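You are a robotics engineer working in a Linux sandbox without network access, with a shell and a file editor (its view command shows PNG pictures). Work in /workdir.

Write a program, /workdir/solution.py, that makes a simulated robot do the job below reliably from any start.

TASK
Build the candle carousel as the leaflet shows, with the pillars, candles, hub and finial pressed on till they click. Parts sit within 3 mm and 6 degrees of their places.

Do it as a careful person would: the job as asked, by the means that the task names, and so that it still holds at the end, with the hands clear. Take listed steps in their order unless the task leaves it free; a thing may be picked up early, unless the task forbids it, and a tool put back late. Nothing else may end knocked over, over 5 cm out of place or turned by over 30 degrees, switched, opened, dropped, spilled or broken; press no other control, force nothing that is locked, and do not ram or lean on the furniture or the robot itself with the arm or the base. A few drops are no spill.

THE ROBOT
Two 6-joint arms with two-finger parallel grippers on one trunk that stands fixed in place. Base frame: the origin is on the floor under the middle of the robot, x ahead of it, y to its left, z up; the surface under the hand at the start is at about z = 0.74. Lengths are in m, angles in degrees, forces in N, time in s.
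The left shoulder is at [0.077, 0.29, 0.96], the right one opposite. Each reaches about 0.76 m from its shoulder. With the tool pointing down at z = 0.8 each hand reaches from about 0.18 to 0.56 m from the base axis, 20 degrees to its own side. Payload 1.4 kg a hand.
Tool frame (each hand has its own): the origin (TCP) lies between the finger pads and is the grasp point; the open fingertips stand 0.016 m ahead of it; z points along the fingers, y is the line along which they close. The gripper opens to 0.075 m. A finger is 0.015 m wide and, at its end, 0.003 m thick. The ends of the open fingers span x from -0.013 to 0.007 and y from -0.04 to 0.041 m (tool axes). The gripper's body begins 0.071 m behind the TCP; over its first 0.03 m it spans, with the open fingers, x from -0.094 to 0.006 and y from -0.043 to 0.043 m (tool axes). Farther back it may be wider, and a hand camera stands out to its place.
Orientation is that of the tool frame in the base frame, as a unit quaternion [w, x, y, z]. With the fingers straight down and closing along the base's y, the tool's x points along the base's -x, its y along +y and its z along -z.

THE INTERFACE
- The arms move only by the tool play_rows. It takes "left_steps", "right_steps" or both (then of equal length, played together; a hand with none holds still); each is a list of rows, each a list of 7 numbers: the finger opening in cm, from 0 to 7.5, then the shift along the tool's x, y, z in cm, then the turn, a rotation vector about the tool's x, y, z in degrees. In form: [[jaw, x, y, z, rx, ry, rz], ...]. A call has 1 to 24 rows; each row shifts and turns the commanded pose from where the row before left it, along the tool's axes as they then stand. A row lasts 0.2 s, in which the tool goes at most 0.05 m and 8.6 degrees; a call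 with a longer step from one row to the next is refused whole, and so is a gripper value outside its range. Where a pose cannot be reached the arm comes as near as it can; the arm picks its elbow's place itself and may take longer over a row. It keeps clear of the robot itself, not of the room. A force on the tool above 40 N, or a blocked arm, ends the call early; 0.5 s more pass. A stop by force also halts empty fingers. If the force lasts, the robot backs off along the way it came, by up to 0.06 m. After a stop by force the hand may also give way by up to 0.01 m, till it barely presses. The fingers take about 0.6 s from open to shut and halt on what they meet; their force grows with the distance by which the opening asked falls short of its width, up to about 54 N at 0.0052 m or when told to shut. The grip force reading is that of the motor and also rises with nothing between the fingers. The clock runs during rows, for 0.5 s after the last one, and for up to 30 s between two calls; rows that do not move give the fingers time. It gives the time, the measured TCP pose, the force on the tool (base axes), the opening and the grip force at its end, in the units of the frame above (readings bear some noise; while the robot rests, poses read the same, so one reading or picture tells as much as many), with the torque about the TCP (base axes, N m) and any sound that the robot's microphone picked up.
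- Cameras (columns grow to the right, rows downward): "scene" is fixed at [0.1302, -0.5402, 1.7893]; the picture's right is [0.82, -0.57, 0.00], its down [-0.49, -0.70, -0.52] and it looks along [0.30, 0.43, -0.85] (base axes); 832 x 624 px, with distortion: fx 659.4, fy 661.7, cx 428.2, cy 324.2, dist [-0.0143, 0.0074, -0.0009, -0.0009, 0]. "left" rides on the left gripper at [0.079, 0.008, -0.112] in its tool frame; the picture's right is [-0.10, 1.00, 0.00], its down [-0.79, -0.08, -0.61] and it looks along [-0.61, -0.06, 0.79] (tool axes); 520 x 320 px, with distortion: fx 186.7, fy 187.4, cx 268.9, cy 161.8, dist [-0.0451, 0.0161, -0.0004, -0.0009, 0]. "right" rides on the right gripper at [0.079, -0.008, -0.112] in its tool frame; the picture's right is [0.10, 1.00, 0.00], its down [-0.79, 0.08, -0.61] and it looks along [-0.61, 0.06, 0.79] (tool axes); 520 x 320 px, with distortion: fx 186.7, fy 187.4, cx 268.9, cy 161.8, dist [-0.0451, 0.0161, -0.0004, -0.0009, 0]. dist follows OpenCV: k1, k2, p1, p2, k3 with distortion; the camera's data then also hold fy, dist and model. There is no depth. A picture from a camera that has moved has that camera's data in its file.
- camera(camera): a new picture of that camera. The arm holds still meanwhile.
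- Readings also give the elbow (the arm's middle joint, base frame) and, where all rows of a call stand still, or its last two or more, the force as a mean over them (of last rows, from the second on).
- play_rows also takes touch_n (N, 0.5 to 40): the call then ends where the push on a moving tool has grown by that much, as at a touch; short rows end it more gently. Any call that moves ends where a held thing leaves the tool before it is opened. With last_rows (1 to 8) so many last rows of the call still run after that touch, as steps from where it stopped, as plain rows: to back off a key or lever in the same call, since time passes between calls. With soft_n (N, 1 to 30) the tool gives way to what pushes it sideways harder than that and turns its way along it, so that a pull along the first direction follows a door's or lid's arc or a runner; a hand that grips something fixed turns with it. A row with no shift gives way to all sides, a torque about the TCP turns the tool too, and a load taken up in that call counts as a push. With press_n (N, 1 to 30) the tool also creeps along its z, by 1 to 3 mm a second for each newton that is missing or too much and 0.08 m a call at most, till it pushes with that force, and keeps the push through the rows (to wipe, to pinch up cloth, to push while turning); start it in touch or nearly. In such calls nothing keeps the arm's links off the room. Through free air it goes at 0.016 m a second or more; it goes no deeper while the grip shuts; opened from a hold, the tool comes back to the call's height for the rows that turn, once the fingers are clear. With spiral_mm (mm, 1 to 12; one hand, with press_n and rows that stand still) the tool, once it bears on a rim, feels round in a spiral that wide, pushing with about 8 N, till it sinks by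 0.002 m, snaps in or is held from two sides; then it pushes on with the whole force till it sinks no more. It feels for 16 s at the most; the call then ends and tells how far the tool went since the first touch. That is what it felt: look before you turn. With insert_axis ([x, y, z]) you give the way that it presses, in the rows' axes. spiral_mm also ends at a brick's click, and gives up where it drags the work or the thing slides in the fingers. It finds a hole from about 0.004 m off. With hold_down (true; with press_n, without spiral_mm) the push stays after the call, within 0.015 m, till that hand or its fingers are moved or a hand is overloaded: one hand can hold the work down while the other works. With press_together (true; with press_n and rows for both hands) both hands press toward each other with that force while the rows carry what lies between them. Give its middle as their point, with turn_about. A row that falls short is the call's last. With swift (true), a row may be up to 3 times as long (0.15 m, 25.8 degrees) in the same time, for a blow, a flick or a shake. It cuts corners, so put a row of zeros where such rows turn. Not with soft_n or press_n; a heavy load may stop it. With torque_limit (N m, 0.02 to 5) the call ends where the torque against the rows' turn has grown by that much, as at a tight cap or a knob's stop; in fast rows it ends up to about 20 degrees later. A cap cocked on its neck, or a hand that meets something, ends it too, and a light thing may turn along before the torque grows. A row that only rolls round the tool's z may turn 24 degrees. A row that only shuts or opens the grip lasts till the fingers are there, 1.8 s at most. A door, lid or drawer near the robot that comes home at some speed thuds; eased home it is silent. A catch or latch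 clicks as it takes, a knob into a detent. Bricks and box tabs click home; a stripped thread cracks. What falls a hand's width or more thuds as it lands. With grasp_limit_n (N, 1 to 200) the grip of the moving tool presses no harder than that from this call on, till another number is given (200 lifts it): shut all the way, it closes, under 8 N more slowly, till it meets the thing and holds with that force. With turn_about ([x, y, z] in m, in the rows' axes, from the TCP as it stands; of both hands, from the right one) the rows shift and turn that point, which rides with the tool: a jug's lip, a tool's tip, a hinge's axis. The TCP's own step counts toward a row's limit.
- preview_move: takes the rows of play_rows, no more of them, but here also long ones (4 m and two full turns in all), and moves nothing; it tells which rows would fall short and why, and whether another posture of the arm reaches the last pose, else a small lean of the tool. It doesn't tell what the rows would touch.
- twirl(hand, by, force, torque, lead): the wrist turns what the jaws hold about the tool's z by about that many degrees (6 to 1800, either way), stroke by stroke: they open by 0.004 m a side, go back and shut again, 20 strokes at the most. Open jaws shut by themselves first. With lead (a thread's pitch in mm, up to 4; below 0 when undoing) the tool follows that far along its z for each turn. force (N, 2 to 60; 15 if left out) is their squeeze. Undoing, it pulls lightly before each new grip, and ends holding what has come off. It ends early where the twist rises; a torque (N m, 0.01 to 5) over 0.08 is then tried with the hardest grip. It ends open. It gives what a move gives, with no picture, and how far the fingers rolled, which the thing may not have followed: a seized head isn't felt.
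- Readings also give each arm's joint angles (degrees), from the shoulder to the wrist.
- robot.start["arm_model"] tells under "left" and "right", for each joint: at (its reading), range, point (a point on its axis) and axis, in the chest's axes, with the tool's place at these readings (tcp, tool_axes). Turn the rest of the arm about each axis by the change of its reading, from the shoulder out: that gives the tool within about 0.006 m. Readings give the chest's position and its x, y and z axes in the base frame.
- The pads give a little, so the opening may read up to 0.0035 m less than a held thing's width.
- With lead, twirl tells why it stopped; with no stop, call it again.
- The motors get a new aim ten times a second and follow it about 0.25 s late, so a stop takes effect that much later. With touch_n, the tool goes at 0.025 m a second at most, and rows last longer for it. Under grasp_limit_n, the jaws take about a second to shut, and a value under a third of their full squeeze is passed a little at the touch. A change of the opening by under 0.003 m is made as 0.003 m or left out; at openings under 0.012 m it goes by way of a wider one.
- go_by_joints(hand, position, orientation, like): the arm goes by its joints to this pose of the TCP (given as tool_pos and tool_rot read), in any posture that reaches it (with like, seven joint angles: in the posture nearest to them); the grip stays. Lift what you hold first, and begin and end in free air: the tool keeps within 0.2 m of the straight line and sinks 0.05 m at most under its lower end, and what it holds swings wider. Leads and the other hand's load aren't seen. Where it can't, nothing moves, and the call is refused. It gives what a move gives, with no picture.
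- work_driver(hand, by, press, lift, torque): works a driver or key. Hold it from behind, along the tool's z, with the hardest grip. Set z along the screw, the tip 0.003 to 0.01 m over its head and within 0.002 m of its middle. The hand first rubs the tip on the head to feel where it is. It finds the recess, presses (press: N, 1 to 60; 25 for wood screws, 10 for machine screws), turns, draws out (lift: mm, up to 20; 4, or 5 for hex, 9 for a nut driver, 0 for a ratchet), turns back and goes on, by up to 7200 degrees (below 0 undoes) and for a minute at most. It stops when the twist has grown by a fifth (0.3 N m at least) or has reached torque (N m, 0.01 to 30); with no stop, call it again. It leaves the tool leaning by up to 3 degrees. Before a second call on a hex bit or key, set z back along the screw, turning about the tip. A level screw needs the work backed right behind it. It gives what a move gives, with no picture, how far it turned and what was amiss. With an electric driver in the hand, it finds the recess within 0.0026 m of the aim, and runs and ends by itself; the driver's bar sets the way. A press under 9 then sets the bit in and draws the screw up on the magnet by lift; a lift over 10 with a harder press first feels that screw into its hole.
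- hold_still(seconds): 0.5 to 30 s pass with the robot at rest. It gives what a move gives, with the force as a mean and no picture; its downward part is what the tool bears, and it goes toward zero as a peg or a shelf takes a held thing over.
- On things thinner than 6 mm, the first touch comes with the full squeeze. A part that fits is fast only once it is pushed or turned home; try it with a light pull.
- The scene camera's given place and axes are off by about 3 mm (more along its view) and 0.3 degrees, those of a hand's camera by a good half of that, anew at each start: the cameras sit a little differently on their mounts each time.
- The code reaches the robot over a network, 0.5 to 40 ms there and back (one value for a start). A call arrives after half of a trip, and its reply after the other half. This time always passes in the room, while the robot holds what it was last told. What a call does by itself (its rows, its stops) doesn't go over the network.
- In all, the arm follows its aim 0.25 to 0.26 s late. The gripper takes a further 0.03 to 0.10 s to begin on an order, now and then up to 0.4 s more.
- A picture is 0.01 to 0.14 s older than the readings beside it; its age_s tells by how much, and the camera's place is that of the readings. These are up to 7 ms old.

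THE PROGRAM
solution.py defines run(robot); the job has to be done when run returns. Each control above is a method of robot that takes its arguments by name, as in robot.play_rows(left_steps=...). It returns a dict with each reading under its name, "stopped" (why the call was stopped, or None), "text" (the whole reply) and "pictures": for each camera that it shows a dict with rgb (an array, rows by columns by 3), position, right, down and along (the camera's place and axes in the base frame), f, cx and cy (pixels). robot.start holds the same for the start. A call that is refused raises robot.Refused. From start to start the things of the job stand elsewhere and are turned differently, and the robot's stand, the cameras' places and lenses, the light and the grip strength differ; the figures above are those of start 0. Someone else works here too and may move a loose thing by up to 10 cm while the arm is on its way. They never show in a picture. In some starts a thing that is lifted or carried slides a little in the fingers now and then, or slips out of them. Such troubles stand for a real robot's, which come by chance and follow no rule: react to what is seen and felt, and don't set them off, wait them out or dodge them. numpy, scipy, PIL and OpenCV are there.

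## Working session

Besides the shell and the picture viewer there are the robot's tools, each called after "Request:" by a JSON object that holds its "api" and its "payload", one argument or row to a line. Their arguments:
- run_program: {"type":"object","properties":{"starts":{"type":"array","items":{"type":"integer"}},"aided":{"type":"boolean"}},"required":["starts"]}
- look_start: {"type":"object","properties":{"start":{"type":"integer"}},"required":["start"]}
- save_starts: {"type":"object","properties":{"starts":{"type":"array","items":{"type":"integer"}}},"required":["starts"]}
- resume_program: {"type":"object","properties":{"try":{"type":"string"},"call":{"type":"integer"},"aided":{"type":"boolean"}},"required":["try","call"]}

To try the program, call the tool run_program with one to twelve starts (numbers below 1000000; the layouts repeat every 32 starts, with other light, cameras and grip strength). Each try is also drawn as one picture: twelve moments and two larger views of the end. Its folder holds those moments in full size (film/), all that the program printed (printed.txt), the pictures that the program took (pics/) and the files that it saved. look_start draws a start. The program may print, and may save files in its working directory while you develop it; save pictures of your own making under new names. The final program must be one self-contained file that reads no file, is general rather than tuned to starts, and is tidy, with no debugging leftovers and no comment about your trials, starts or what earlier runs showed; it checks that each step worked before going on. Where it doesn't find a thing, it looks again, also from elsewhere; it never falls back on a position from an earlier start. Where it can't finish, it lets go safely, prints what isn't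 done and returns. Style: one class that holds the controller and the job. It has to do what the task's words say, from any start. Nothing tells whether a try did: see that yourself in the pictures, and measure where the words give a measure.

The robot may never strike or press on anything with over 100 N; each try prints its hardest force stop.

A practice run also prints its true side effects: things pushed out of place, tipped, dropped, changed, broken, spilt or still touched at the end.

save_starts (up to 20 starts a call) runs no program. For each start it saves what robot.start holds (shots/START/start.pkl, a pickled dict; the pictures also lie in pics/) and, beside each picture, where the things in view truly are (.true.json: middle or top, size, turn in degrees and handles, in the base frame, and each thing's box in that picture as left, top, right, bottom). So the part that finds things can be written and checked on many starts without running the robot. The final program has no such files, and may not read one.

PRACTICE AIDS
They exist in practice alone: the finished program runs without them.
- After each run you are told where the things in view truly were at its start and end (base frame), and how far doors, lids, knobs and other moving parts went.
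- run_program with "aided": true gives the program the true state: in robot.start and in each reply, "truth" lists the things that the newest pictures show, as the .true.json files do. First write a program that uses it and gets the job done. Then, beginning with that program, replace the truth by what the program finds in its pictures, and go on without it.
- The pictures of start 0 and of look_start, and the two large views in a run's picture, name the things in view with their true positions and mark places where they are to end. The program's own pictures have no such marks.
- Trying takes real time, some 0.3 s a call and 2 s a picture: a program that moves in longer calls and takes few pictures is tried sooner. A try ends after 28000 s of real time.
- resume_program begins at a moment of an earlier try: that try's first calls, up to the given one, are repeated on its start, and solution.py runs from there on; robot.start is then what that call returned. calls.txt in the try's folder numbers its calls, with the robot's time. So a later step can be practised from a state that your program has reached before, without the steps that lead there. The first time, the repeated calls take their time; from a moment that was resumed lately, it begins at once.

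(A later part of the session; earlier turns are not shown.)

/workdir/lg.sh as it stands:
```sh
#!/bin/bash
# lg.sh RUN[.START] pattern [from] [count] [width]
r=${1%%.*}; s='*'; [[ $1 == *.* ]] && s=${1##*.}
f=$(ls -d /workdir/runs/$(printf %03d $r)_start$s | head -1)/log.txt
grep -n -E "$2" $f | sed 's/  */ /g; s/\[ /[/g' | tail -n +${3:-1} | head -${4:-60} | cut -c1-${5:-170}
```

```bash
cd /workdir; cat src/f_control.py
```

```text
from e_body import *
# ---------------------------------------------------------------- the controller and the job

WIDE, EMPTY = 0.075, 0.003
TOUCHING = np.array([14, 14, 7])     # force readings that the joints' friction does not explain
MOST_LEAD = 0.228                    # of the command over the tool, beyond which the arm counts as blocked
POKE, REGRIP = 60 * DEG, 4.0     # the rotor's turn by one poke, and the cost of gripping anew
SURVEY = ((0.22, 0.12), (0.1, 0.1), (0.12, 0.44), (0.36, 0.42))     # from the table's near edge and to the side
KIT = {"leaflet": 1, "base": 1, "tray": 1, "rack": 1, "yoke": 1, "turntable": 1, "block": 1, "hub": 1, "pillar": 3,
       "candle": 3, "vane": 6, "tree": 3, "finial": 1}


class Trouble(Exception):
    """A step that did not work as planned."""


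@dataclass(eq=False)
class Arm:
    name: str
    foot: np.ndarray
    hand: Frame                 # anchored at the reading
    camera: Frame
    fingers: list
    command: np.ndarray
    jaw: float = WIDE
    opening: float = WIDE
    joints: np.ndarray = None
    force: np.ndarray = None
    load: Frame = None
    wish: Place = None          # where the load is to go


@dataclass(order=True)
class Sighting:
    """A pose that a picture suggests for a thing, with the share of its edges that are seen there."""
    merit: float = 0
    share: float = 0
    T: np.ndarray = field(default=None, compare=False)
    holder: Frame = field(default=None, compare=False)
    size: int = field(default=0, compare=False)
    hits: float = field(default=0, compare=False)


@dataclass
class Station:
    """A place for a part, after a turn of the rotor: by arm and grip, the cost of holding it there and the tool's pose."""
    place: Place
    turn: float
    penalty: float
    costs: np.ndarray
    tools: np.ndarray


@dataclass(eq=False)
class Move:
    """One carry of a part to a place, after a turn of the rotor, or a touch with a fingertip.

    `hold` is the tool's pose: for a carry in the part's frame, for a touch in the room.
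    """
    cost: float = np.inf
    part: Frame = None
    arm: Arm = None
    grip: Grip = None
    hold: np.ndarray = None
    place: Place = None
    turn: float = 0.0

    def __lt__(self, other):
        return self.cost < other.cost


class Carousel:
    """Finds the kit's parts, builds the carousel from them and checks each step."""

    def __init__(self, robot):
        self.robot = robot
        self.state, self.covariance, self.used = np.zeros(330), np.zeros((330, 330)), 0
        self.things, self.robot_parts, self.snaps, self.pops = [], [], 0, 0
        self.arms = [self.make_arm(name, robot.start) for name in HANDS]
        self.scene = self.track(Frame(camera_pose(robot.start["pictures"]["scene"])), spread(3, 0.3, 4))
        self.kit = [Frame(pose(), None, kind, SHAPES[kind]) for kind, count in KIT.items() for _ in range(count)]
        self.table, self.rng, self.tried = np.array([(0.35, -0.5), (0.8, 0.6)]), np.random.default_rng(0), []
        self.probe, self.fallen, self.restless, self.served, self.homes = Frame(pose()), set(), set(), set(), set()
        self.pressings, self.patience, self.setbacks, self.attempt, self.failures = {}, 15, 0, pose(), []
        self.seats = {kind: [Place(self.first(host), at, depth, force) for at in poses]
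                      for kind, (host, poses, depth, force) in SEATS.items()}
        self.read(robot.start)

    def first(self, kind):
        return next(thing for thing in self.kit if thing.kind == kind)

    def riders(self, thing):
        """The thing and the known things that move with it."""
        return [rider for rider in self.things if any(frame is thing for frame, _, _ in lineage(rider))]

    def other(self, arm):
        return self.arms[1 - self.arms.index(arm)]

    def make_arm(self, name, start):
        reading = tool_pose(start, name)
        hand = self.track(Frame(reading), ARM_SPREAD)
        hand.error[6:10] = SAG
        camera = self.track(Frame(inv(reading) @ camera_pose(start["pictures"][name]), hand), spread(1.8, 0.2))
        fingers = [Frame(pose(), hand, "finger", shape) for shape in FINGER_SHAPES]
        self.robot_parts += fingers + [Frame(pose(), hand, "palm", PALM_SHAPE)]
        foot = np.add(start["chest position"], start["arm_model"][name]["point"][0])
        return Arm(name, foot, hand, camera, fingers, reading)

    # ------------------------------------------------------------ the joint estimate

    def track(self, frame, deviations):
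        """Let the frame's error start afresh at zero with these standard deviations."""
        if not len(frame.rows):
            frame.rows = np.arange(self.used, self.used + len(deviations))
            frame.error, frame.basis = self.state[self.used:self.used + len(deviations)], np.eye(6, len(deviations))
            self.used += len(deviations)
        frame.error[:] = self.covariance[frame.rows] = self.covariance[:, frame.rows] = 0
        self.loosen(frame, deviations)
        return frame

    def loosen(self, frame, deviations):
        self.covariance[frame.rows, frame.rows] += deviations ** 2

    def assume(self, thing, T, parent, deviations, pivot=None):
        """Take the thing to have pose T and to move with that parent; it may be turned about its pivot."""
        thing.parent, thing.anchor = parent, T if parent is None else inv(parent.T) @ T
        self.track(thing, deviations)
        thing.basis[:3, 3:] = skew(thing.anchor[:3, :3] @ (thing.shape.centre if pivot is None else pivot))

    def doubt(self, frame):
        """Standard deviations of the frame's pose in its parent."""
        return np.sqrt(np.diag(frame.basis @ self.covariance[np.ix_(frame.rows, frame.rows)] @ frame.basis.T))

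    def fit(self, views, wanted, free, reaches, prior=None):
        """Move the free frames till the wanted things' outlines lie on the pictures' edges.

        Returns the outlines, and the rows and information with which `learn` narrows the covariance.
        """
        rows = np.concatenate([frame.rows for frame in free])
        prior = self.state.copy() if prior is None else prior
        spread_of, found, information = self.covariance[np.ix_(rows, rows)], [], np.zeros((len(rows), len(rows)))
        for stage, reach in enumerate(reaches):
            if stage % 2 == 0:
                found = [o for view in views for o in outlines(view, wanted, self.things + self.robot_parts, reach=reach)]
            for _ in range(2 if found else 0):
                rates, offsets, trust = edge_equations(found, free, reach)
                drift = (self.state - prior)[rows]
                offsets = offsets + rates @ drift
                for scale in (reach, 0.5 * reach, max(0.6, 0.3 * reach)):
                    weight = trust / (1 + ((offsets - rates @ drift) / scale) ** 2) ** 2 / max(1, reach / 2) ** 2
                    information = rates.T @ (rates * weight[:, None])
                    gain = np.linalg.solve(np.eye(len(rows)) + information @ spread_of, rates.T @ (weight * offsets))
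                    drift = spread_of @ gain
                self.state[:] = prior + self.covariance[:, rows] @ gain
        for outline in found:
            match(outline, 1.5)
        return found, (rows, information)

    def learn(self, rows, information):
        columns = self.covariance[:, rows]
        self.covariance -= columns @ np.linalg.solve(np.eye(len(rows)) + information @ columns[rows],
                                                     information) @ columns.T
        self.covariance = (self.covariance + self.covariance.T) / 2

    # ------------------------------------------------------------ moving

    def read(self, reply):
        """Take over the readings of both arms."""
        for arm in self.arms:
            joints = np.delete(reply[arm.name + "_joint angles"], 2) * DEG
            if arm.joints is not None:
                rows, kept = arm.hand.rows[-6:], math.exp(-np.linalg.norm(joints - arm.joints) / (25 * DEG))
                self.state[rows] *= kept
                self.covariance[rows] *= kept
                self.covariance[:, rows] *= kept
                self.covariance[rows, rows] += (1 - kept ** 2) * SLACK ** 2
            arm.joints, arm.opening, arm.force = joints, reply[arm.name + "_opening"], reply[arm.name + "_ft_force"]
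            arm.hand.anchor, arm.hand.basis = tool_pose(reply, arm.name), error_basis(arm, joints)
            for finger, sign in zip(arm.fingers, (1, -1)):
                finger.anchor = pose(sign * arm.opening / 2 * Y)

    def play(self, arm, targets, firm=False, **options):
        """Command the tool through these poses, one row each where they are near enough.

        Tells whether the arm could follow; a stop by force is a trouble unless the move is meant to be firm.
        """
        targets = [T for start, end in zip([arm.command, *targets], targets) for T in line(start, end, 0.048)]
        for first in range(0, len(targets), 24):
            rows, command = [], arm.command
            for T in targets[first:first + 24]:
                step = inv(command) @ T
                row = np.r_[100 * arm.jaw, 100 * step[:3, 3], rotvec(step[:3, :3]) / DEG].round(2)
                command = command @ pose(row[1:4] / 100, rot(row[4:] * DEG))
                rows.append(row.tolist())
            try:
                reply = self.robot.play_rows(**{arm.name + "_steps": rows}, **options)
            except self.robot.Refused as refusal:
                raise Trouble(f"a move was refused: {refusal}") from refusal
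            self.read(reply)
            heard = "".join(reply["text"].split("heard:")[1:])
            self.snaps += heard.count("snap") + heard.count("click")
            self.pops += heard.count("pop")
            held_up = reply["stopped"] or "out of reach" in reply["text"]
            arm.command = arm.hand.anchor if held_up else command
            if arm.load and arm.opening < EMPTY:
                raise Trouble(f"the {arm.load.kind} slipped out")
            if reply["stopped"] and not firm:
                raise Trouble(f"the {arm.name} arm was stopped")
            if held_up:
                return False
        return True

    def glide(self, arm, goal, stride=0.012, **options):
        """Move the tool straight to a true pose."""
        return self.play(arm, line(arm.command, reading_for(arm, goal), stride), **options)

    def set_jaw(self, arm, jaw, **options):
        arm.jaw = min(jaw, WIDE)
        self.play(arm, [arm.command], firm=True, **options)

    def settle(self, arm, goal, across, along):
        """Creep to a true pose despite friction, unless something is in the way."""
        for _ in range(6):
            miss = gap(arm.hand.T, goal)
            if np.linalg.norm(miss[:2]) < across and abs(miss[2]) < along or (np.abs(arm.force) > TOUCHING).any():
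                break
            self.play(arm, line(arm.command, nudged(arm.command, miss * (1, 1, 0.8, 0.5, 0.5, 0.5)), 0.006))

    def rotor(self):
        """The built-in things that turn with the turntable."""
        return [thing for thing in self.riders(self.first("turntable")) if thing.seat]

    def turning(self, turn):
        """The motion of the rotor when it is turned so far."""
        axle = self.seats["turntable"][0].T
        return axle @ spin(turn) @ inv(axle)

    def solids(self, ignored=None, turn=0.0):
        """What an arm has to keep clear of, also as it would stand after a turn of the rotor."""
        rotor, motion = self.rotor() if turn else (), self.turning(turn)
        return [(TRUNK, pose())] + [(thing.shape, motion @ thing.T if thing in rotor else thing.T)
                                    for thing in self.things if thing is not ignored]

    def room(self, arm, q, balls, solids):
        """The arm's clearance from the solids and from the other arm in each of these postures."""
        other = self.other(arm)
        centres, radii = body_balls(arm, q, balls)
        theirs, their_radii = body_balls(other, other.joints[None], BULK)
        ours, our_radii = body_balls(arm, q, BULK)
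        apart = np.linalg.norm(ours[:, :, None] - theirs[0], axis=-1) - our_radii[:, None] - their_radii
        return np.minimum(clearance(centres, radii, solids), apart.min((1, 2)))

    def route(self, arm, goal):
        """A clear way to a true pose, as postures with their clearances."""
        balls = hand_balls(max(arm.jaw, arm.opening))
        balls = np.vstack([balls, load_balls(arm.load)]) if arm.load else balls
        solids, start = self.solids(arm.load), arm.hand.T
        (first, last), (_, slack) = joints_for(arm, np.array([start, goal]))
        if slack < -3 * DEG:
            raise Trouble(f"out of the {arm.name} arm's reach")
        ends = self.room(arm, np.array([first, last]), balls, solids)
        for batch, plans in enumerate(via_postures(arm, start, goal, self.rng)):
            paths = [posture_path(arm, [first, *vias, last]) for vias in plans]
            rooms = np.split(self.room(arm, np.vstack([q for q, _ in paths]), balls, solids),
                             np.cumsum([len(q) for q, _ in paths])[:-1])
            options = []
            for (q, travelled), room in zip(paths, rooms):
                away = np.maximum(np.array([travelled, travelled[-1] - travelled]) - 0.06, 0)
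                needed = np.minimum((np.minimum(ends - 2 * MM, 0.8 * ends)[:, None] + 0.15 * away).min(0), (14 - batch) * MM)
                if (room >= needed).all():
                    options.append(((np.diff(travelled) / stride_for(room[1:])).sum(), q, travelled, room))
            if options:
                return min(options, key=lambda option: option[0])[1:]
        raise Trouble(f"no clear way for the {arm.name} arm")

    def travel(self, arm, goal):
        """Move to a true pose around whatever stands in the way, slowly where there is little room."""
        for _ in range(3):
            q, travelled, room = self.route(arm, goal)
            stride = np.minimum(stride_for(room), 0.012 + 0.4 * np.minimum(travelled, travelled[-1] - travelled))
            clock = np.r_[0, np.cumsum(np.diff(travelled) / np.minimum(stride[1:], stride[:-1]))]
            ticks = np.linspace(0, clock[-1], math.ceil(clock[-1] + 0.01) + 1)[1:]
            q = np.stack([np.interp(ticks, clock, column) for column in q.T], 1)
            if self.play(arm, list(reading_for(arm, linkage(arm, q)[2]))):
                arm.command = nudged(arm.command, gap(arm.command, arm.hand.anchor) * (0.3, 0.3, 0.45, 0.3, 0.3, 0.3))
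                return
            if np.linalg.norm(gap(arm.hand.T, goal) * (1, 1, 1, 0.1, 0.1, 0.1)) < 15 * MM:
                return
        raise Trouble(f"the {arm.name} arm falls short")

    def park(self, arm):
        if np.abs(arm.joints - PARKED).max() > 10 * DEG:
            self.travel(arm, linkage(arm, PARKED)[2])

    # ------------------------------------------------------------ looking

    def picture(self, arm=None):
        name = arm.name if arm else "scene"
        return make_view(self.robot.camera(camera=name)["pictures"][name], arm.camera if arm else self.scene)

    def look(self, arm=None):
        return self.align(self.picture(arm))

    def align(self, view):
        """Bring the estimate into line with a picture."""
        arm, prior = next((arm for arm in self.arms if arm.camera is view.camera), None), self.state.copy()
        wanted = self.things + (arm.fingers if arm and not arm.load else [])
        free = list({frame: 0 for end in wanted + [view.camera] for frame, _, _ in lineage(end) if len(frame.rows)})
        for thing in self.things:
            self.loosen(thing, spread(0.1, 0.05, 0.03))
        unsure = self.doubt(arm.hand)[3:].max() / DEG if arm else 0
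        if unsure > 0.6:
            fixed = [thing for thing in wanted if thing.parent is not arm.hand]
            turn = best_turn(view, outlines(view, fixed, self.things + self.robot_parts, 6, 8), min(6, 2.5 * unsure))
            nudge = gap(arm.hand.T, view.T @ pose(R=rot(turn)) @ inv(arm.camera.local))
            pull = self.covariance[:, arm.hand.rows] @ arm.hand.basis.T
            self.state += pull @ np.linalg.solve(arm.hand.basis @ pull[arm.hand.rows], nudge)
        found, evidence = self.fit([view], wanted, free, (6, 4, 3, 2, 1.5) if unsure > 0.6 else (4, 3, 2, 1.5), prior)
        self.learn(*evidence)
        view.cache["found"] = found
        return view

    def pick(self, view, thing, anchors, bias=0):
        """Give a thing the anchor at which a picture shows most edges of it and of what it bears, or the first one."""
        merits = []
        for thing.anchor in anchors:
            found = outlines(view, self.riders(thing), self.things + self.robot_parts)
            for outline in found:
                match(outline, 2)
            merits.append(sum((o.trust * np.exp(-(o.offsets / 2.5) ** 2) - 0.3).sum() for o in found))
        merits[0] += bias
        thing.anchor = anchors[np.argmax(merits)]
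        self.note("pick", thing.kind, gap(anchors[0], thing.anchor) / np.repeat([MM, DEG], 3), bias, int(max(merits) - merits[0]), int(max(merits) - np.median(merits)))

    def find_spin(self, view, thing, most, bias=0):
        """Spin a thing by the angle up to `most` that fits a picture best."""
        self.pick(view, thing, thing.anchor @ spin(np.r_[0, np.arange(-most, most + 0.01, 3 * DEG)]), bias)
        self.loosen(thing, spread(0, 0, 0, 3))
```

```bash
cd /workdir; ./lg.sh 49.19 'MOVE|TROUBLE|POKE|RELEASED|CHECKPOINT|SIGHT|SLID' 1 400 200 | tail -70
```

```text
165:[211] MOVE pillar right cost 2.6 from [464.1 -177.6 749. ] to base [620.5 -12.8 746.3] grip [0. 0. 85.] [0.9 0. -0.5] [0. 1. 0.]
187:[258] RELEASED pillar 0.82/199 [-0.1 -0. -0.3] tilt 0.0
189:[258] SIGHT vane 0.79 was 0.56 [766.3 229.6 752.6] False [-3.2 -11.9 1.6]
191:[258] CHECKPOINT c174 call 174 real 306 robot 123
198:[258] SIGHT vane 1.16 was 0.46 [768.2 240.9 753. ] False [1.7 12.2 0.8]
205:[258] MOVE pillar right cost 1.0 from [466.2 -229.3 749.2] to base [504.7 -64.1 747.2] grip [0. 0. 85.] [0.6 0. -0.8] [0. 1. 0.]
234:[327] RELEASED pillar 0.67/186 [-0.1 -0.1 0. ] tilt 0.0
236:[327] CHECKPOINT c227 call 227 real 381 robot 165
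242:[327] MOVE pillar right cost 1.2 from [468.9 -280.9 749.1] to base [518.5 62. 746.9] grip [0. 0. 85.] [0.6 0. -0.8] [0. 1. 0.]
262:[371] RELEASED pillar 0.72/223 [-0.1 -0.1 -0.2] tilt 0.1
264:[371] CHECKPOINT c257 call 257 real 437 robot 200
267:[371] MOVE candle right cost 1.4 from [409.4 -179.9 745.7] to base [587.6 -94.6 759.5] grip [0. 0. 45.] [0.5 0. -0.9] [0. 1. 0.]
286:[410] RELEASED candle 0.80/66 [0. -0. -0.5] tilt 0.1
288:[410] CHECKPOINT c289 call 289 real 477 robot 225
293:[410] MOVE candle left cost 1.6 from [412. -231.8 745.9] to base [605.5 73.9 759.1] grip [0. 0. 45.] [0.8 0. -0.6] [0. 1. 0.]
312:[465] RELEASED candle 0.92/66 [0. -0. 1.3] tilt 0.0
314:[465] CHECKPOINT c327 call 327 real 526 robot 261
317:[465] MOVE candle right cost 0.6 from [414.7 -284.1 746.1] to base [449.5 6.1 759.8] grip [0. 0. 45.] [0.5 0. -0.9] [0. 1. 0.]
335:[509] RELEASED candle 0.82/63 [0. -0. -0.2] tilt 0.0
337:[509] CHECKPOINT c359 call 359 real 561 robot 286
340:[509] MOVE yoke right cost 4.9 from [616. -398.8 739.7] to base [547.7 -4.6 887.7] grip [0. 0. 19.] [0. 0.8 -0.6] [-1. 0. 0.]
366:[547] RELEASED yoke 0.78/361 [-0. -0. 0.2] tilt 0.3
368:[547] CHECKPOINT c400 call 400 real 616 robot 333
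377:[568] CHECKPOINT c409 call 409 real 634 robot 349
385:[584] CHECKPOINT c417 call 417 real 648 robot 361
393:[604] CHECKPOINT c425 call 425 real 662 robot 372
396:[604] MOVE hub right cost 1.7 from [346.4 45.9 740. ] to turntable [547.1 -4.2 930.7] grip [0. 0. 20.] [0.6 0. -0.8] [0. 1. 0.]
418:[653] RELEASED hub 0.84/178 [0. -0. -0.1] tilt 0.0
420:[653] CHECKPOINT c455 call 455 real 711 robot 408
424:[653] MOVE vane right cost 2.9 from [300.6 243.7 752.2] to hub [529.8 -11.1 959.9] grip [21. 0. 5.4] [-0.6 0.2 -0.7] askew turns [-0. -1. -0.3]
433:[668] SLID? 19 0.15/16 0.53/40
436:[673] SLID? 18 0.24/23 0.51/59
440:[675] SLID? 15 0.20/19 0.57/62
442:[675] SLID [-2.2 1.6 -0.8] [-2.9 0.6 3.5]
449:[690] SLID? 60 0.63/73 0.47/47
454:[703] RELEASED vane 0.86/153 [0.6 -0.1 1.3] tilt 2.4
456:[703] CHECKPOINT c502 call 502 real 770 robot 436
460:[703] MOVE vane left cost 3.2 from [481.3 448.4 751.2] to hub [531.4 7.6 959.8] grip [21. 0. 5.4] [-0.6 0.2 -0.7] askew turns [-0. -1. -0.3]
480:[744] RELEASED vane 0.83/151 [0.6 -0. 0.8] tilt 2.4
482:[744] CHECKPOINT c535 call 535 real 807 robot 458
491:[770] CHECKPOINT c545 call 545 real 824 robot 469
502:[789] CHECKPOINT c553 call 553 real 841 robot 481
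511:[813] CHECKPOINT c562 call 562 real 865 robot 501
525:[846] RELEASED candle 0.70/69 [-0. 0. -0.1] tilt 0.1
527:[846] CHECKPOINT c576 call 576 real 901 robot 528
542:[874] RELEASED hub 0.85/79 [-0. -0. -0.2] tilt 0.1
544:[874] CHECKPOINT c588 call 588 real 933 robot 551
560:[908] RELEASED candle 0.84/44 [-0. -0. 0.8] tilt 0.1
563:[908] CHECKPOINT c602 call 602 real 969 robot 578
577:[946] RELEASED candle 0.67/56 [-0. -0. -0.1] tilt 0.1
579:[946] CHECKPOINT c617 call 617 real 1008 robot 598
587:[967] CHECKPOINT c624 call 624 real 1024 robot 607
591:[967] POKE vane -30 cost 0.3
596:[982] CHECKPOINT c632 call 632 real 1054 robot 613
599:[982] MOVE vane right cost 4.0 from [426.7 198.4 759.8] to hub [554.7 12.2 959.7] grip [21. 0. 5.4] [0.8 0. -0.6] [0. 1. 0.]
617:[1014] RELEASED vane 0.62/30 [0.4 -0.2 0.6] tilt 1.8
619:[1014] CHECKPOINT c655 call 655 real 1095 robot 632
622:[1014] MOVE vane left cost 12.9 from [769.4 241.7 751.4] to table [553.2 531.2 752.3] grip [8. 0. 5.4] [-0.2 -0.2 -0.9] askew turns [-0. -1. 0.3]
628:[1032] TROUBLE something keeps the jaws from the vane
630:[1032] CHECKPOINT c662 call 662 real 1119 robot 640
633:[1032] MOVE vane left cost 11.6 from [663.7 231.8 751.3] to table [584.4 517.9 752.3] grip [8. 0. 5.4] [-0.5 0.4 -0.8] askew [-0. -0.9 -0.5]
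646:[1069] RELEASED vane 0.79/180 [3.8 -3.7 -2.1] tilt 0.8
648:[1069] CHECKPOINT c684 call 684 real 1181 robot 658
652:[1069] POKE vane -60 cost 0.3
657:[1096] CHECKPOINT c694 call 694 real 1212 robot 669
661:[1096] MOVE vane left cost 3.5 from [580.9 521. 751.5] to hub [527.8 -3.9 959.7] grip [21. 0. 5.4] [-0.6 0.2 -0.7] askew turns [-0. -1. -0.3]
679:[1134] RELEASED vane 0.72/144 [0.5 -0.1 0.7] tilt 1.9
681:[1134] CHECKPOINT c722 call 722 real 1250 robot 691
684:[1134] MOVE vane left cost 13.4 from [376.3 363.1 765.1] to tray [376.5 213.4 764.5] grip [8. 0. 5.4] [0. 0. -1.] [0. 1. 0.]
715:[1230] TROUBLE the vane would not go in
```

```bash
cd /workdir; ./lg.sh 49.20 'MOVE|TROUBLE|POKE|RELEASED|CHECKPOINT|SLID' 1 400 200 | tail -45
```

```text
359:[576] RELEASED yoke 0.79/366 [-1.2 3.2 -0. ] tilt 0.0
362:[576] CHECKPOINT c402 call 402 real 657 robot 334
365:[576] MOVE yoke left cost 3.8 from [531.6 -16.2 740. ] to base [520.4 171.2 888. ] grip [0. 45. 7.] [0. -0.3 -0.9] [1. 0. 0.]
386:[626] RELEASED yoke 0.78/199 [0. 0. 0.1] tilt 0.1
388:[626] CHECKPOINT c448 call 448 real 700 robot 367
394:[626] MOVE hub left cost 0.7 from [327.5 261.1 739.6] to turntable [520.1 171.4 931. ] grip [0. 0. 20.] [0.5 0. -0.9] [0. 1. 0.]
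404:[645] SLID? 29 0.19/28 0.52/108
408:[647] SLID? 33 0.23/36 0.32/70
420:[676] RELEASED hub 0.58/172 [-0. 0.1 -0. ] tilt 0.0
422:[676] CHECKPOINT c484 call 484 real 757 robot 408
430:[690] CHECKPOINT c492 call 492 real 768 robot 415
439:[710] CHECKPOINT c500 call 500 real 785 robot 426
450:[730] CHECKPOINT c508 call 508 real 802 robot 435
454:[730] MOVE vane left cost 2.4 from [387.6 588.4 752.6] to hub [502.3 176.5 960.3] grip [21. 0. 5.4] [-0.3 0. -0.9] [-0. -1. 0.]
480:[782] RELEASED vane 0.91/176 [0.6 -0.1 1.2] tilt 2.2
484:[782] CHECKPOINT c554 call 554 real 861 robot 463
487:[782] MOVE tree left cost 14.7 from [492.1 190.2 774.8] to table [323.4 222.5 755.3] grip [0. 0. 45.] [0.8 0.5 -0.3] askew turns 0.045 [-0.6 0.7 -0.4]
497:[833] TROUBLE the jaws missed the tree
499:[833] CHECKPOINT c567 call 567 real 965 robot 482
505:[833] POKE tree -60 cost inf
506:[833] TROUBLE the rotor cannot be turned
508:[833] CHECKPOINT c568 call 568 real 1004 robot 483
511:[833] POKE tree -60 cost inf
512:[833] TROUBLE the rotor cannot be turned
514:[833] CHECKPOINT c569 call 569 real 1052 robot 487
517:[833] POKE tree -60 cost inf
518:[833] TROUBLE the rotor cannot be turned
520:[833] CHECKPOINT c570 call 570 real 1096 robot 490
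523:[833] POKE tree -60 cost inf
524:[833] TROUBLE the rotor cannot be turned
526:[833] CHECKPOINT c571 call 571 real 1131 robot 493
529:[833] POKE tree -60 cost inf
530:[833] TROUBLE the rotor cannot be turned
532:[833] CHECKPOINT c572 call 572 real 1171 robot 497
535:[833] POKE tree -60 cost inf
536:[833] TROUBLE the rotor cannot be turned
538:[833] CHECKPOINT c573 call 573 real 1214 robot 500
541:[833] POKE tree -60 cost inf
542:[833] TROUBLE the rotor cannot be turned
544:[833] CHECKPOINT c574 call 574 real 1249 robot 504
547:[833] POKE tree -60 cost inf
548:[833] TROUBLE the rotor cannot be turned
550:[833] CHECKPOINT c575 call 575 real 1278 robot 507
553:[833] POKE tree -60 cost inf
554:[833] TROUBLE the rotor cannot be turned
```

```bash
cd /workdir; sed -n 482,504p runs/049_start20/log.txt | sed 's/  */ /g' | cut -c1-220; echo; sed -n 340,362p runs/049_start20/log.txt | sed 's/  */ /g' | cut -c1-220; cat show.py | head -40; cat t_at.py
```

```text
[782] SIGHT tree 0.87 new [491.7 189.9 775.7] False 

[782] CHECKPOINT c554 call 554 real 861 robot 463
[782] STEP tree
[782] LOOK 137 scene moved [ 0. -0. 0. 0. 0. -0.] 0.49s yoke 0.42/40
[782] MOVE tree left cost 14.7 from [492.1 190.2 774.8] to table [323.4 222.5 755.3] grip [ 0. 0. 45.] [ 0.8 0.5 -0.3] askew turns 0.045 [-0.6 0.7 -0.4]
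[821] LOOK 138 left moved [-0.6 1.1 -0.2 0. 0.2 -0. ] 1.99s tree 0.15/16 tree 0.24/42 tree 0.23/40
[821] DOUBT tree 0.23/40 0.03 0.06 [492.3 190.6 774.8]
[821] confirm tree 0.23/40 True [0.2 0.5 0. ] [ 0.6 -0.3 -0. ]
[823] LOOK 139 left moved [ 0.1 -0.5 0.4 0. -0.1 -0. ] 2.40s tree 0.10/30 tree 0.20/55 pill 0.54/140 tree 0.33/25
[823] near 0.33/25
[829] play l 1 {'firm': True, 'grasp_limit_n': 10} at [478.6 195.5 827.9] w 0.0 stopped in row 1 (left hand): the held thing left the tool; the commanded pose is now the measured one
[829] gentle 0.0
[830] play l 1 {'firm': True} at [478.4 195.9 829. ] w 0.0 stopped in row 1 (left hand): the held thing left the tool; the commanded pose is now the measured one
[831] shut 0.0 0.0 [1.5 3. 4.5]
[833] TROUBLE the jaws missed the tree

[833] CHECKPOINT c567 call 567 real 965 robot 482
[833] STEP tree
[833] LOOK 140 scene moved [ 0. -0.1 0. 0. 0. 0. ] 1.83s yoke 0.55/128 vane 0.13/77
[833] pick turntable [ 0. 0. 0. -0. 0. -6.] 35.9 10 92
[833] LOOK 140 scene moved [ 0. -0. 0. 0. 0. 0.] 1.01s 
[833] SIGHT tree 0.85 new [492.9 192.2 777.5] False 

[543] LOOK 96 left moved [ 0.3 -0.4 -0.7 0.1 0.1 -0.1] 0.45s tray 0.44/32
[543] RELEASED candle 0.76/64 [-0. -0. -0.1] tilt 0.1
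[543] DOUBT tray 0.44/32 0.00 0.00 [421.7 442.1 739.6]

[543] CHECKPOINT c384 call 384 real 615 robot 303
[543] STEP yoke
[543] LOOK 97 scene moved [ 0. -0. 0. 0. 0. 0.] 0.62s 
[543] MOVE yoke right cost 12.6 from [ 726.1 -182.7 739.9] to table [530.9 -14.6 740. ] grip [ 0. 0. 19.] [ 0.5 0.5 -0.6] [-0.7 0.7 0. ]
[558] LOOK 98 right moved [ 0. -0.6 1.4 0.2 0.1 -0.3] 0.32s 
[558] confirm yoke 0.94/369 True [ 0. -0. -0.1] [ 0.1 -0. -0. ]
[560] LOOK 99 right moved [ 0.1 0.1 -0.1 0.1 0.1 -0.1] 0.32s 
[560] near 0.80/401
[562] shut 25.4 27.4 [1.9 1. 1.2]
[564] LOOK 100 right moved [-0.3 -0. -0.6 -0. 0.1 0. ] 0.27s yoke 0.77/395
[564] load 0.77/395
[569] LOOK 101 right moved [-0.2 0.1 -0.2 0. 0.1 -0.1] 1.10s yoke 0.74/342 fini 0.35/27
[569] load 0.74/342
[569] LOOK 102 scene moved [ 0.1 0. 0. -0. 0. -0. ] 0.87s 
[576] LOOK 103 right moved [-1.3 0.7 -0.3 0. -0. 0.2] 1.49s turn 0.49/50 fini 0.55/18
[576] RELEASED yoke 0.79/366 [-1.2 3.2 -0. ] tilt 0.0
[576] DOUBT finial 0.55/18 0.53 0.69 [296.4 76.8 748.1]

[576] CHECKPOINT c402 call 402 real 657 robot 334
"""show.py run cols scale n[:kind[:width]] ... -> v/m.png (suffix r on n = raw)"""
from dev import *
import glob
_r=(sys.argv[1]+'.*').split('.'); run=glob.glob(f'/workdir/runs/{int(_r[0]):03d}_start{_r[1]}')[0]; cols=int(sys.argv[2]); sc=float(sys.argv[3]); ims=[]
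for a in sys.argv[4:]:
    a=a.split(':'); raw=a[0].endswith('r'); v,th,d=load_look(f'{run}/looks/{int(a[0].rstrip("r")):03d}.pkl'); crop=None
    if len(a)>1:
        if a[1]=='tcp': p=min((H[:3,3] for H in d['hands']),key=lambda p:np.linalg.norm(project(v,p)-v.K[:2,2])+1000*np.linalg.norm(p-v.T[:3,3]))
        elif a[1] in 'LR': p=d['hands']['LR'.index(a[1])][:3,3]
        else:
            k=a[1].rstrip('0123456789'); t=[t for t in th if t.kind==k][int(a[1][len(k):] or 0)]; p=apply(t.T,t.shape.centre)
        crop=(*project(v,p),int(a[2]) if len(a)>2 else 120)
    im=draw(v,th,sc,crop,only=[] if raw else None); cv2.putText(im,a[0],(3,14),0,.5,(255,255,255)); ims.append(im)
tile(ims,cols)
"""t_at.py RUN.START cols scale width x y z n[r] ... : crops about a world point"""
from dev import *
import glob
_r=(sys.argv[1]+'.*').split('.'); run=glob.glob(f'/workdir/runs/{int(_r[0]):03d}_start{_r[1]}')[0]; cols=int(sys.argv[2]); sc=float(sys.argv[3]); w=int(sys.argv[4]); p=np.array(sys.argv[5:8],float)*MM; ims=[]
for a in sys.argv[8:]:
    v,th,d=load_look(f'{run}/looks/{int(a.rstrip("r")):03d}.pkl')
    im=draw(v,th,sc,(*project(v,p),w),only=[] if a.endswith('r') else None); cv2.putText(im,a,(3,14),0,.5,(255,255,255)); ims.append(im)
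tile(ims,cols)
```

```bash
cd /workdir; sed -n 476,590p runs/049_start19/log.txt | grep -v ' play ' | sed 's/  */ /g' | cut -c1-180; grep -n heard runs/049_start19/log.txt | sed 's/  */ /g' | cut -c1-140
```

```text
[740] down 12 -0.9,0.3,2.0/0.0 1.0,-1.1,-0.5/0.0 2.5,-0.7,-0.4/0.0 2.7,0.6,-0.9/0.5 1.4,-0.9,-1.0/0.9 0.9,-1.2,-1.3/1.4 0.9,-0.3,-1.2/1.8 -5.3,5.9,-12.7/2.3
[740] home [-5.2 5.8 -0.7] [0.4 0.8 0.1] soft 7.5
[742] push 2.5 [-1.5 0.6 1.1] 0
[744] LOOK 135 left moved [ 0.2 -1. -0. 0. -0. -0.3] 1.33s turn 0.51/60
[744] RELEASED vane 0.83/151 [ 0.6 -0. 0.8] tilt 2.4

[744] CHECKPOINT c535 call 535 real 807 robot 458
[744] STEP vane
[744] LOOK 136 scene moved [ 0. -0. 0. 0. 0. -0.] 1.77s tree 0.48/18 turn 0.50/49 hub 0.47/65
[744] REPRESS pillar [619.8 -13.8 746.7] 11 6 2 -0.1
[755] LOOK 137 right moved [ 1.1 -1.7 0.5 -0.2 -0.1 -0.2] 2.34s fing 0.40/48 fing 0.29/51
[763] push 15.0 [-0.1 0.1 0.1] 0
[768] push 20.0 [-1.2 0.1 -2.4] 1

[770] CHECKPOINT c545 call 545 real 824 robot 469
[770] STEP vane
[770] LOOK 138 scene moved [-0. -0. -0. 0. -0. 0.] 0.66s yoke 0.47/87 tree 0.52/24 hub 0.34/86 fini 0.00/16
[770] DOUBT finial 0.00/16 -0.02 1.00 [ 573.2 -221.3 747.4]
[770] REPRESS pillar [502.8 -62.7 746.9] 12 7 2 -0.4
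[774] LOOK 139 right moved [ 0.3 -0.8 -0.3 0. -0.1 -0.1] 1.90s cand 0.54/29 fing 0.39/53 fing 0.23/54
[782] push 15 [-0.9 -0.7 -0. ] 0
[787] push 20 [-0.6 -0.4 -1.8] 1

[789] CHECKPOINT c553 call 553 real 841 robot 481
[789] STEP vane
[789] LOOK 140 scene moved [-0. -0. -0. 0. -0. 0.] 1.75s yoke 0.54/89 tree 0.48/24 turn 0.50/48 pill 0.52/21
[789] REPRESS pillar [518.3 62.7 747. ] 13 8 2 0.0
[799] LOOK 141 left moved [ 0.4 0.4 0.6 -0.1 -0.3 0. ] 2.21s tree 0.49/22 fing 0.20/50 fing 0.23/52
[806] push 15 [ 0.1 2.3 -3.3] 0
[812] push 20 [-0.9 0.2 -2.5] 1

[813] CHECKPOINT c562 call 562 real 865 robot 501
[813] STEP vane
[813] LOOK 142 scene moved [-0. 0. -0. -0. -0. -0.] 1.09s yoke 0.51/87 tree 0.42/19
[813] REPRESS candle [585.2 -94.9 759.1] 14 8 1 -0.2
[823] LOOK 143 right moved [ 0.8 -1.9 0.5 0.1 -0.2 -0.2] 2.04s 
[823] confirm candle 0.63/66 True [-0.1 -0. 0. ] [ 0. -0. -0.2]
[826] LOOK 144 right moved [ 0.3 -0.4 0.1 -0. -0. 0.1] 1.62s vane 0.28/21
[826] near 0.77/80
[828] shut 12.6 13.8 [0.3 0.6 0.8]
[828] home [-0.1 0.3 0.3] [ 0.1 -0.3 -0. ] soft 6.8
[833] push 20 [ 0.1 -0.9 0.3] 0
[838] push 24 [ 0. -1. -0.2] 0
[843] push 28 [-0.9 -2.7 -0.1] 0
[846] LOOK 145 right moved [-0.2 0.9 -0.8 0.1 0. 0.2] 2.85s 
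[846] RELEASED candle 0.70/69 [-0. 0. -0.1] tilt 0.1

[846] CHECKPOINT c576 call 576 real 901 robot 528
[846] STEP vane
[846] LOOK 146 scene moved [ 0. -0. 0. 0. 0. 0.] 2.00s yoke 0.53/95 tree 0.54/24 pill 0.39/23
[846] REPRESS hub [545.4 -5.4 930.6] 14 8 1 -0.2
[852] LOOK 147 right moved [-0.8 0.5 1. 0.1 0. 0.1] 1.68s vane 0.50/198 turn 0.37/55
[852] confirm hub 0.79/67 True [ 0.2 -0. -0.1] [-0. 0. 0.]
[854] LOOK 148 right moved [ 0.3 0. -0.3 0. 0. 0.1] 0.98s turn 0.45/79
[854] near 0.71/96
[857] shut 54.7 56.0 [1.8 0.5 0.2]
[857] home [1.7 0.5 0.9] [-0.1 -0.5 0. ] soft 7.9
[862] push 19 [ 0.4 -1. -0.3] 0
[867] push 23 [ 0.5 -0.6 -0.1] 0
[872] push 27 [0.3 1.7 0. ] 0
[874] pick hub [ 0. 0. 0. -0. -0. -3.] 0 0 112
[874] LOOK 149 right moved [ 0.8 -1.1 -0.6 -0.2 0. -0.4] 1.75s turn 0.47/75
[874] RELEASED hub 0.85/79 [-0. -0. -0.2] tilt 0.1

[874] CHECKPOINT c588 call 588 real 933 robot 551
[874] STEP vane
[874] LOOK 150 scene moved [ 0. 0. 0. -0. 0. -0.] 1.70s yoke 0.39/47 cand 0.35/18 vane 0.00/21
[874] REPRESS candle [605.6 72.7 759.6] 14 8 1 0.6
[887] LOOK 151 left moved [ 0. 1.5 0.4 -0. -0.1 0.3] 0.67s vane 0.39/18
[887] confirm candle 0.82/64 True [ 0.3 0. -0.1] [-0. 0.2 0. ]
[889] LOOK 152 left moved [-0.2 0.9 0.5 0. -0. 0. ] 1.68s 
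[889] near 0.88/75
[891] shut 12.6 13.8 [0.6 0.2 1.4]
[891] home [0.5 0.2 1. ] [ 0.1 -0.2 0. ] soft 7.6
[896] push 20 [-0.3 -0. -0.3] 0
[902] push 24 [0.2 1.9 0.4] 0
[905] push 28 [-0.8 0.8 -0.8] 0
[908] LOOK 153 left moved [-0.5 -1. -0.7 0. 0.1 -0.1] 2.50s 
[908] RELEASED candle 0.84/44 [-0. -0. 0.8] tilt 0.1
[908] DOUBT vane 0.00/14 -0.00 0.00 [663.6 231.9 751.3]

[908] CHECKPOINT c602 call 602 real 969 robot 578
[908] STEP vane
[908] LOOK 154 scene moved [ 0. 0. 0. -0. 0. -0.] 2.78s yoke 0.51/95 tree 0.53/26 pill 0.41/22
[908] REPRESS candle [448.6 8.1 759.7] 14 8 1 -0.1
[924] LOOK 155 right moved [ 0.5 0.4 0.1 -0.1 -0.1 0.1] 3.41s 
[924] confirm candle 0.57/48 True [ 0.1 -0.2 -0.2] [ 0. -0.1 0. ]
[926] LOOK 156 right moved [ 0.3 -0.1 0.3 0.1 -0. -0. ] 2.69s fing 0.49/99
[926] near 0.55/55
[929] shut 12.6 13.8 [ 0.5 -1.1 -0.5]
[929] home [ 0.3 -0.7 0. ] [ 0.2 -0.2 -0. ] soft 6.3
[934] push 20 [-0.6 0.5 0.4] 0
[939] push 24 [-1.4 1.2 0.5] 0
[944] push 28 [-1.9 1.6 0.5] 0
[946] LOOK 157 right moved [ 1.4 -1.8 -1. -0.1 0.1 -0.2] 2.19s 
[946] RELEASED candle 0.67/56 [-0. -0. -0.1] tilt 0.1

[946] CHECKPOINT c617 call 617 real 1008 robot 598
[946] STEP vane
[946] LOOK 158 scene moved [ 0. -0.1 0. 0. 0. 0. ] 2.44s yoke 0.55/94 tree 0.51/24 pill 0.47/19
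[946] REPRESS pillar [618.3 -14.3 746.4] 14 8 1 -0.1
[959] LOOK 159 right moved [-0.3 0.7 -0. 0. -0.1 0.1] 2.08s fing 0.34/48 fing 0.28/51
[966] push 15.0 [-1.2 -0.5 -1.8] 1

[967] CHECKPOINT c624 call 624 real 1024 robot 607
[967] STEP vane
[967] LOOK 160 scene moved [ 0. -0. 0. 0. 0. 0.] 1.99s yoke 0.49/86 tree 0.48/24 hub 0.37/87
[967] DOUBT finial 0.00/15 -0.02 1.00 [ 573.1 -221.3 747.4]
184:[256] play r 22 {'firm': True} at [619.8 -15.3 831.7] w 15.6 heard: snap
231:[325] play r 22 {'firm': True} at [502.5 -64.7 832.3] w 15.6 heard: snap
259:[369] play r 22 {'firm': True} at [516.5 61.6 831.2] w 15.6 heard: snap
283:[408] play r 21 {'firm': True} at [584.6 -97.1 805.1] w 12.6 heard: snap
309:[462] play l 21 {'firm': True} at [605. 77.4 804.8] w 12.6 heard: snap
332:[507] play r 21 {'firm': True} at [447.7 5.7 806.4] w 12.6 heard: snap
358:[541] play r 1 at [541.2 -2.9 921.5] w 26.9 heard: pop
359:[544] play r 1 at [540.8 -1.4 917.1] w 26.9 heard: pop
360:[544] play r 1 at [541. -2.6 915.8] w 26.9 heard: pop, snap
361:[545] play r 1 at [541.3 -2.9 913.2] w 26.9 heard: pop
364:[546] play r 1 {'firm': True} at [542. -2.1 913.8] w 40.9 heard: snap, snap
390:[602] play l 20 {'firm': True} at [515.7 57.3 913.6] w 0.0 heard: snap
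414:[651] play r 23 {'firm': True} at [543.1 -10. 954.2] w 54.7 heard: snap
475:[740] play l 1 at [503.1 31.4 969. ] w 9.0 heard: pop, pop
488:[768] play r 23 {'firm': True} at [605.5 -13.1 912.5] w 0.0 heard: pop, snap
497:[782] play r 20 {'firm': True} at [500.3 -55.9 914.8] w 0.0 heard: pop
499:[787] play r 23 {'firm': True} at [500.6 -55.7 913. ] w 0.0 heard: snap
508:[812] play l 23 {'firm': True} at [516.7 55.6 913.8] w 0.0 heard: snap
584:[966] play r 20 {'firm': True} at [604.6 -15. 912.9] w 0.0 heard: snap
```

```bash
cd /workdir; sed -n 454,484p runs/049_start20/log.txt | sed 's/  */ /g' | cut -c1-260; python3 t_at.py 49.20 3 5 90 510 175 790 130r 131r 136r 136 137r 138r; grep -n "MOVE tree\|RELEASED tree" runs/049_start20/log.txt | sed 's/  */ /g' | cut -c1-160
```

```text
[730] MOVE vane left cost 2.4 from [387.6 588.4 752.6] to hub [502.3 176.5 960.3] grip [21. 0. 5.4] [-0.3 0. -0.9] [-0. -1. 0.]
[737] LOOK 128 left moved [ 0.6 -0.7 -0.9 0.1 0.2 0. ] 0.48s 
[737] confirm vane 0.92/204 True [-0.1 0.4 -0.2] [-0.1 0. 0. ]
[739] LOOK 129 left moved [-1.3 0.9 -0. 0.1 -0. 0.2] 1.07s fing 0.54/125
[739] near 0.70/222
[743] shut 8.9 9.8 [0.2 0.8 0.6]
[744] LOOK 130 left moved [-0.4 0.7 -0.3 0.2 0. 0.1] 1.01s vane 0.90/175
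[744] load 0.90/175
[749] LOOK 131 left moved [-0.2 0.3 -0.1 -0. -0.1 0. ] 1.14s vane 0.82/159
[749] load 0.82/159
[749] LOOK 132 scene moved [-0. 0. 0. -0. -0. -0.] 0.85s 
[751] LOOK 133 left moved [-0.5 -0.9 0.3 0. -0. -0.2] 0.50s vane 0.81/158
[751] load 0.81/158
[760] down 13 0.1,-0.4,2.2/0.0 1.4,-0.3,1.4/0.0 1.6,-0.3,1.5/0.0 0.4,-0.1,0.9/0.9 0.4,0.4,0.4/1.8 -0.0,-0.5,-0.1/2.6 -1.5,0.4,-0.6/3.5
[763] LOOK 134 scene moved [ 0. -0. 0. 0. 0. 0.] 0.72s yoke 0.46/53
[763] pick turntable [ 0. 0. 0. 0. -0. 30.] 5 14 15
[763] LOOK 135 left moved [ 0.1 0.2 0.2 0. -0.1 0. ] 0.84s tree 0.14/20 vane 0.83/162
[763] pick turntable [0. 0. 0. 0. 0. 0.] 11.0 0 31
[763] LOOK 135 left moved [-0. 0. 0. -0. -0. -0.] 2.15s tree 0.14/20 vane 0.83/162
[763] load 0.83/162
[778] down 11 0.6,-0.0,0.3/0.0 1.4,-0.4,-0.8/0.0 1.5,-0.4,-1.2/0.0 -0.8,0.3,-5.3/0.9 1.1,-0.3,-7.2/0.4 0.9,-0.8,-7.3/0.2
[778] home [ 0.8 -0.7 4.7] [-0.1 -0.3 0.2] soft 4.1
[780] push 2.5 [-1.5 0.2 -1.2] 0
[782] high 3.2
[782] pick vane [0. 0. 2.4 0. 0. 0. ] 0 13 5
[782] LOOK 136 left moved [ 0.6 0.5 0.5 -0.1 -0.1 0.2] 1.24s tree 0.05/19 tree 0.13/38
[782] RELEASED vane 0.91/176 [ 0.6 -0.1 1.2] tilt 2.2
[782] GONE? tree 0.13/38 -0.45 [541.8 197.2 769.5]
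[782] SIGHT tree 0.87 new [491.7 189.9 775.7] False 

[782] CHECKPOINT c554 call 554 real 861 robot 463
69:[102] MOVE tree left cost 0.8 from [294.8 194.3 739.8] to turntable [489. 157.1 768.3] grip [ 0. 0. 24.] [-0.2 0. -1. ] [0. 1. 0.]
88:[138] RELEASED tree 0.64/81 [0. 0. 1.5] tilt 0.3
95:[138] MOVE tree left cost 1.4 from [499.6 -10.4 739.6] to turntable [523.7 204.5 768.4] grip [ 0. 0. 37.] [ 0.8 0. -0.6] [0. 1. 0.]
117:[171] RELEASED tree 0.80/75 [ 0. -0. 0.6] tilt 0.1
139:[194] MOVE tree right cost 1.8 from [606.5 -17.3 739.3] to turntable [514.8 137.6 768.5] grip [ 0. 0. 37.] [ 0.8 0. -0.6] [0. 1. 0.]
167:[250] RELEASED tree 0.76/69 [-0. -0. 0.8] tilt 0.1
487:[782] MOVE tree left cost 14.7 from [492.1 190.2 774.8] to table [323.4 222.5 755.3] grip [ 0. 0. 45.] [ 0.8 0.5 -0.3] askew turns 0.045 [-0.6 0.7 -0.4]
```

View /workdir/v/m.png

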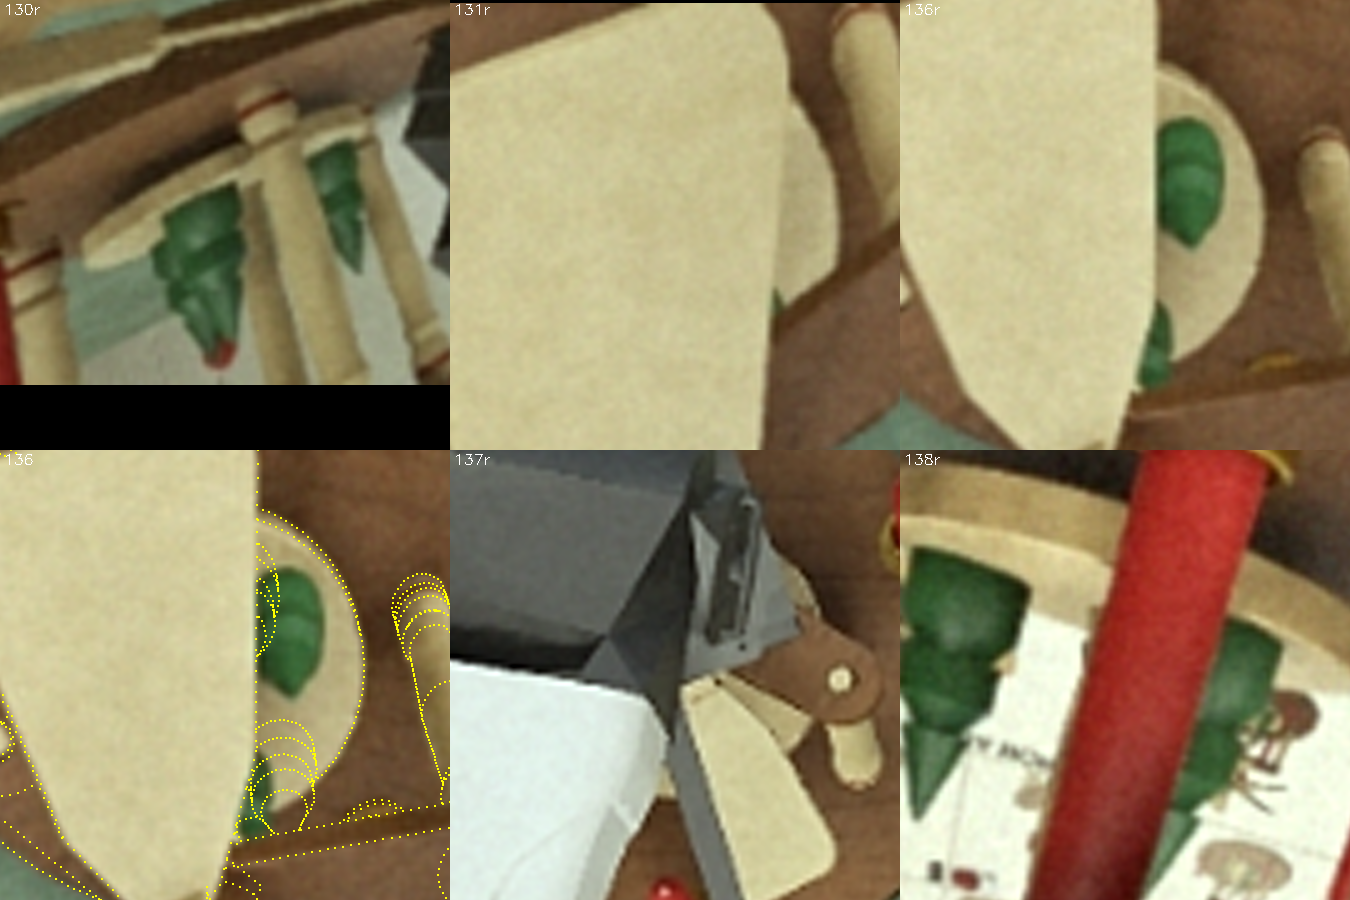

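```bash
cd /workdir; sed -n 684,800p runs/049_start19/log.txt | grep -v ' play ' | sed 's/  */ /g' | cut -c1-240 | head -70
```

```text
[1134] MOVE vane left cost 13.4 from [376.3 363.1 765.1] to tray [376.5 213.4 764.5] grip [8. 0. 5.4] [ 0. 0. -1.] [0. 1. 0.]
[1147] LOOK 194 left moved [-1.1 1.3 0.5 0.2 -0.1 0.2] 1.38s pill 0.37/17
[1147] confirm vane 0.87/97 True [-0. 0. 0.] [0.1 0.1 0.1]
[1149] LOOK 195 left moved [-0.5 0.7 0.3 0. 0.1 0.1] 0.56s fing 0.35/110
[1149] near 0.67/81
[1151] shut 9.0 9.8 [-0.3 -0.2 -0.6]
[1157] LOOK 196 left moved [-0.2 -0.3 -0.1 0. -0. -0.2] 0.54s 
[1157] DRAWN tray 0.72/446 [-2.2 -1.2 17.3] [-0.4 0.5 -0.3]
[1162] LOOK 197 left moved [0.2 0.5 0.2 0.1 0.1 0.1] 0.51s 
[1162] load 0.60/11
[1162] LOOK 198 scene moved [ 0. -0. 0. 0. 0. 0.] 1.57s 
[1164] LOOK 199 left moved [ 0.3 0.1 0. -0.1 -0. 0.1] 1.06s 
[1164] load 0.84/14
[1174] down 13 -0.4,1.0,3.3/0.0 -0.3,-0.2,1.9/0.0 0.9,-1.0,1.6/0.0 0.6,-1.1,0.3/1.7 0.3,-0.4,-0.1/0.8 0.2,-0.3,-0.7/2.5 -0.0,-0.8,-1.3/4.2 -0.0,-0.7,-1.2/4.2
[1177] LOOK 200 scene moved [ 0. -0. -0. 0. 0. 0.] 0.73s 
[1177] LOOK 201 left moved [-0.5 0.2 -0.3 0.2 0.1 0. ] 0.51s vane 0.73/16
[1177] load 0.73/16
[1184] down 10 0.5,0.7,2.1/0.0 1.1,-1.3,0.9/0.0 1.3,-1.1,0.9/0.0 1.3,-1.0,0.6/1.7 0.7,-1.9,0.0/3.3
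[1188] LOOK 202 left moved [ 0.3 -0.2 0.4 0. -0.1 -0.1] 0.47s 
[1188] load 0.85/15
[1195] down 11 -0.2,0.1,2.5/0.0 -1.1,-0.1,1.0/0.0 -1.0,0.1,0.9/0.0 -1.2,-0.5,0.6/1.7 -1.2,-0.6,-0.2/3.3 -1.1,-0.4,-0.3/3.3
[1199] LOOK 203 left moved [ 0.2 0.2 -0.2 -0. -0. 0.1] 0.63s 
[1199] load 0.77/14
[1207] down 12 0.4,-0.2,2.0/0.0 0.2,-0.8,0.4/0.0 0.2,-0.8,0.4/0.0 -0.2,-0.9,-0.6/1.7 -0.3,-1.2,-0.9/1.7 -0.5,-0.4,-1.4/3.4
[1210] LOOK 204 scene moved [ 0. -0. -0. 0. 0. 0.] 0.66s 
[1210] LOOK 205 left moved [-0.1 0.1 -0.4 0.1 0.1 0. ] 0.38s 
[1210] load 0.73/14
[1217] down 9 -0.7,0.1,2.1/0.0 -0.8,-0.4,1.3/0.0 -0.7,-0.6,1.3/0.0 -0.9,-0.8,0.9/1.7 -1.1,-0.9,0.9/3.3
[1220] LOOK 206 left moved [-0. -0.7 0.4 -0. 0.1 -0.2] 0.37s 
[1220] load 0.69/13
[1227] down 10 0.7,-0.1,2.7/0.0 1.2,-0.2,2.0/0.0 1.2,-0.4,2.1/0.0 0.9,-0.7,1.6/1.7 1.0,-0.2,1.2/3.4
[1230] TROUBLE the vane would not go in
```

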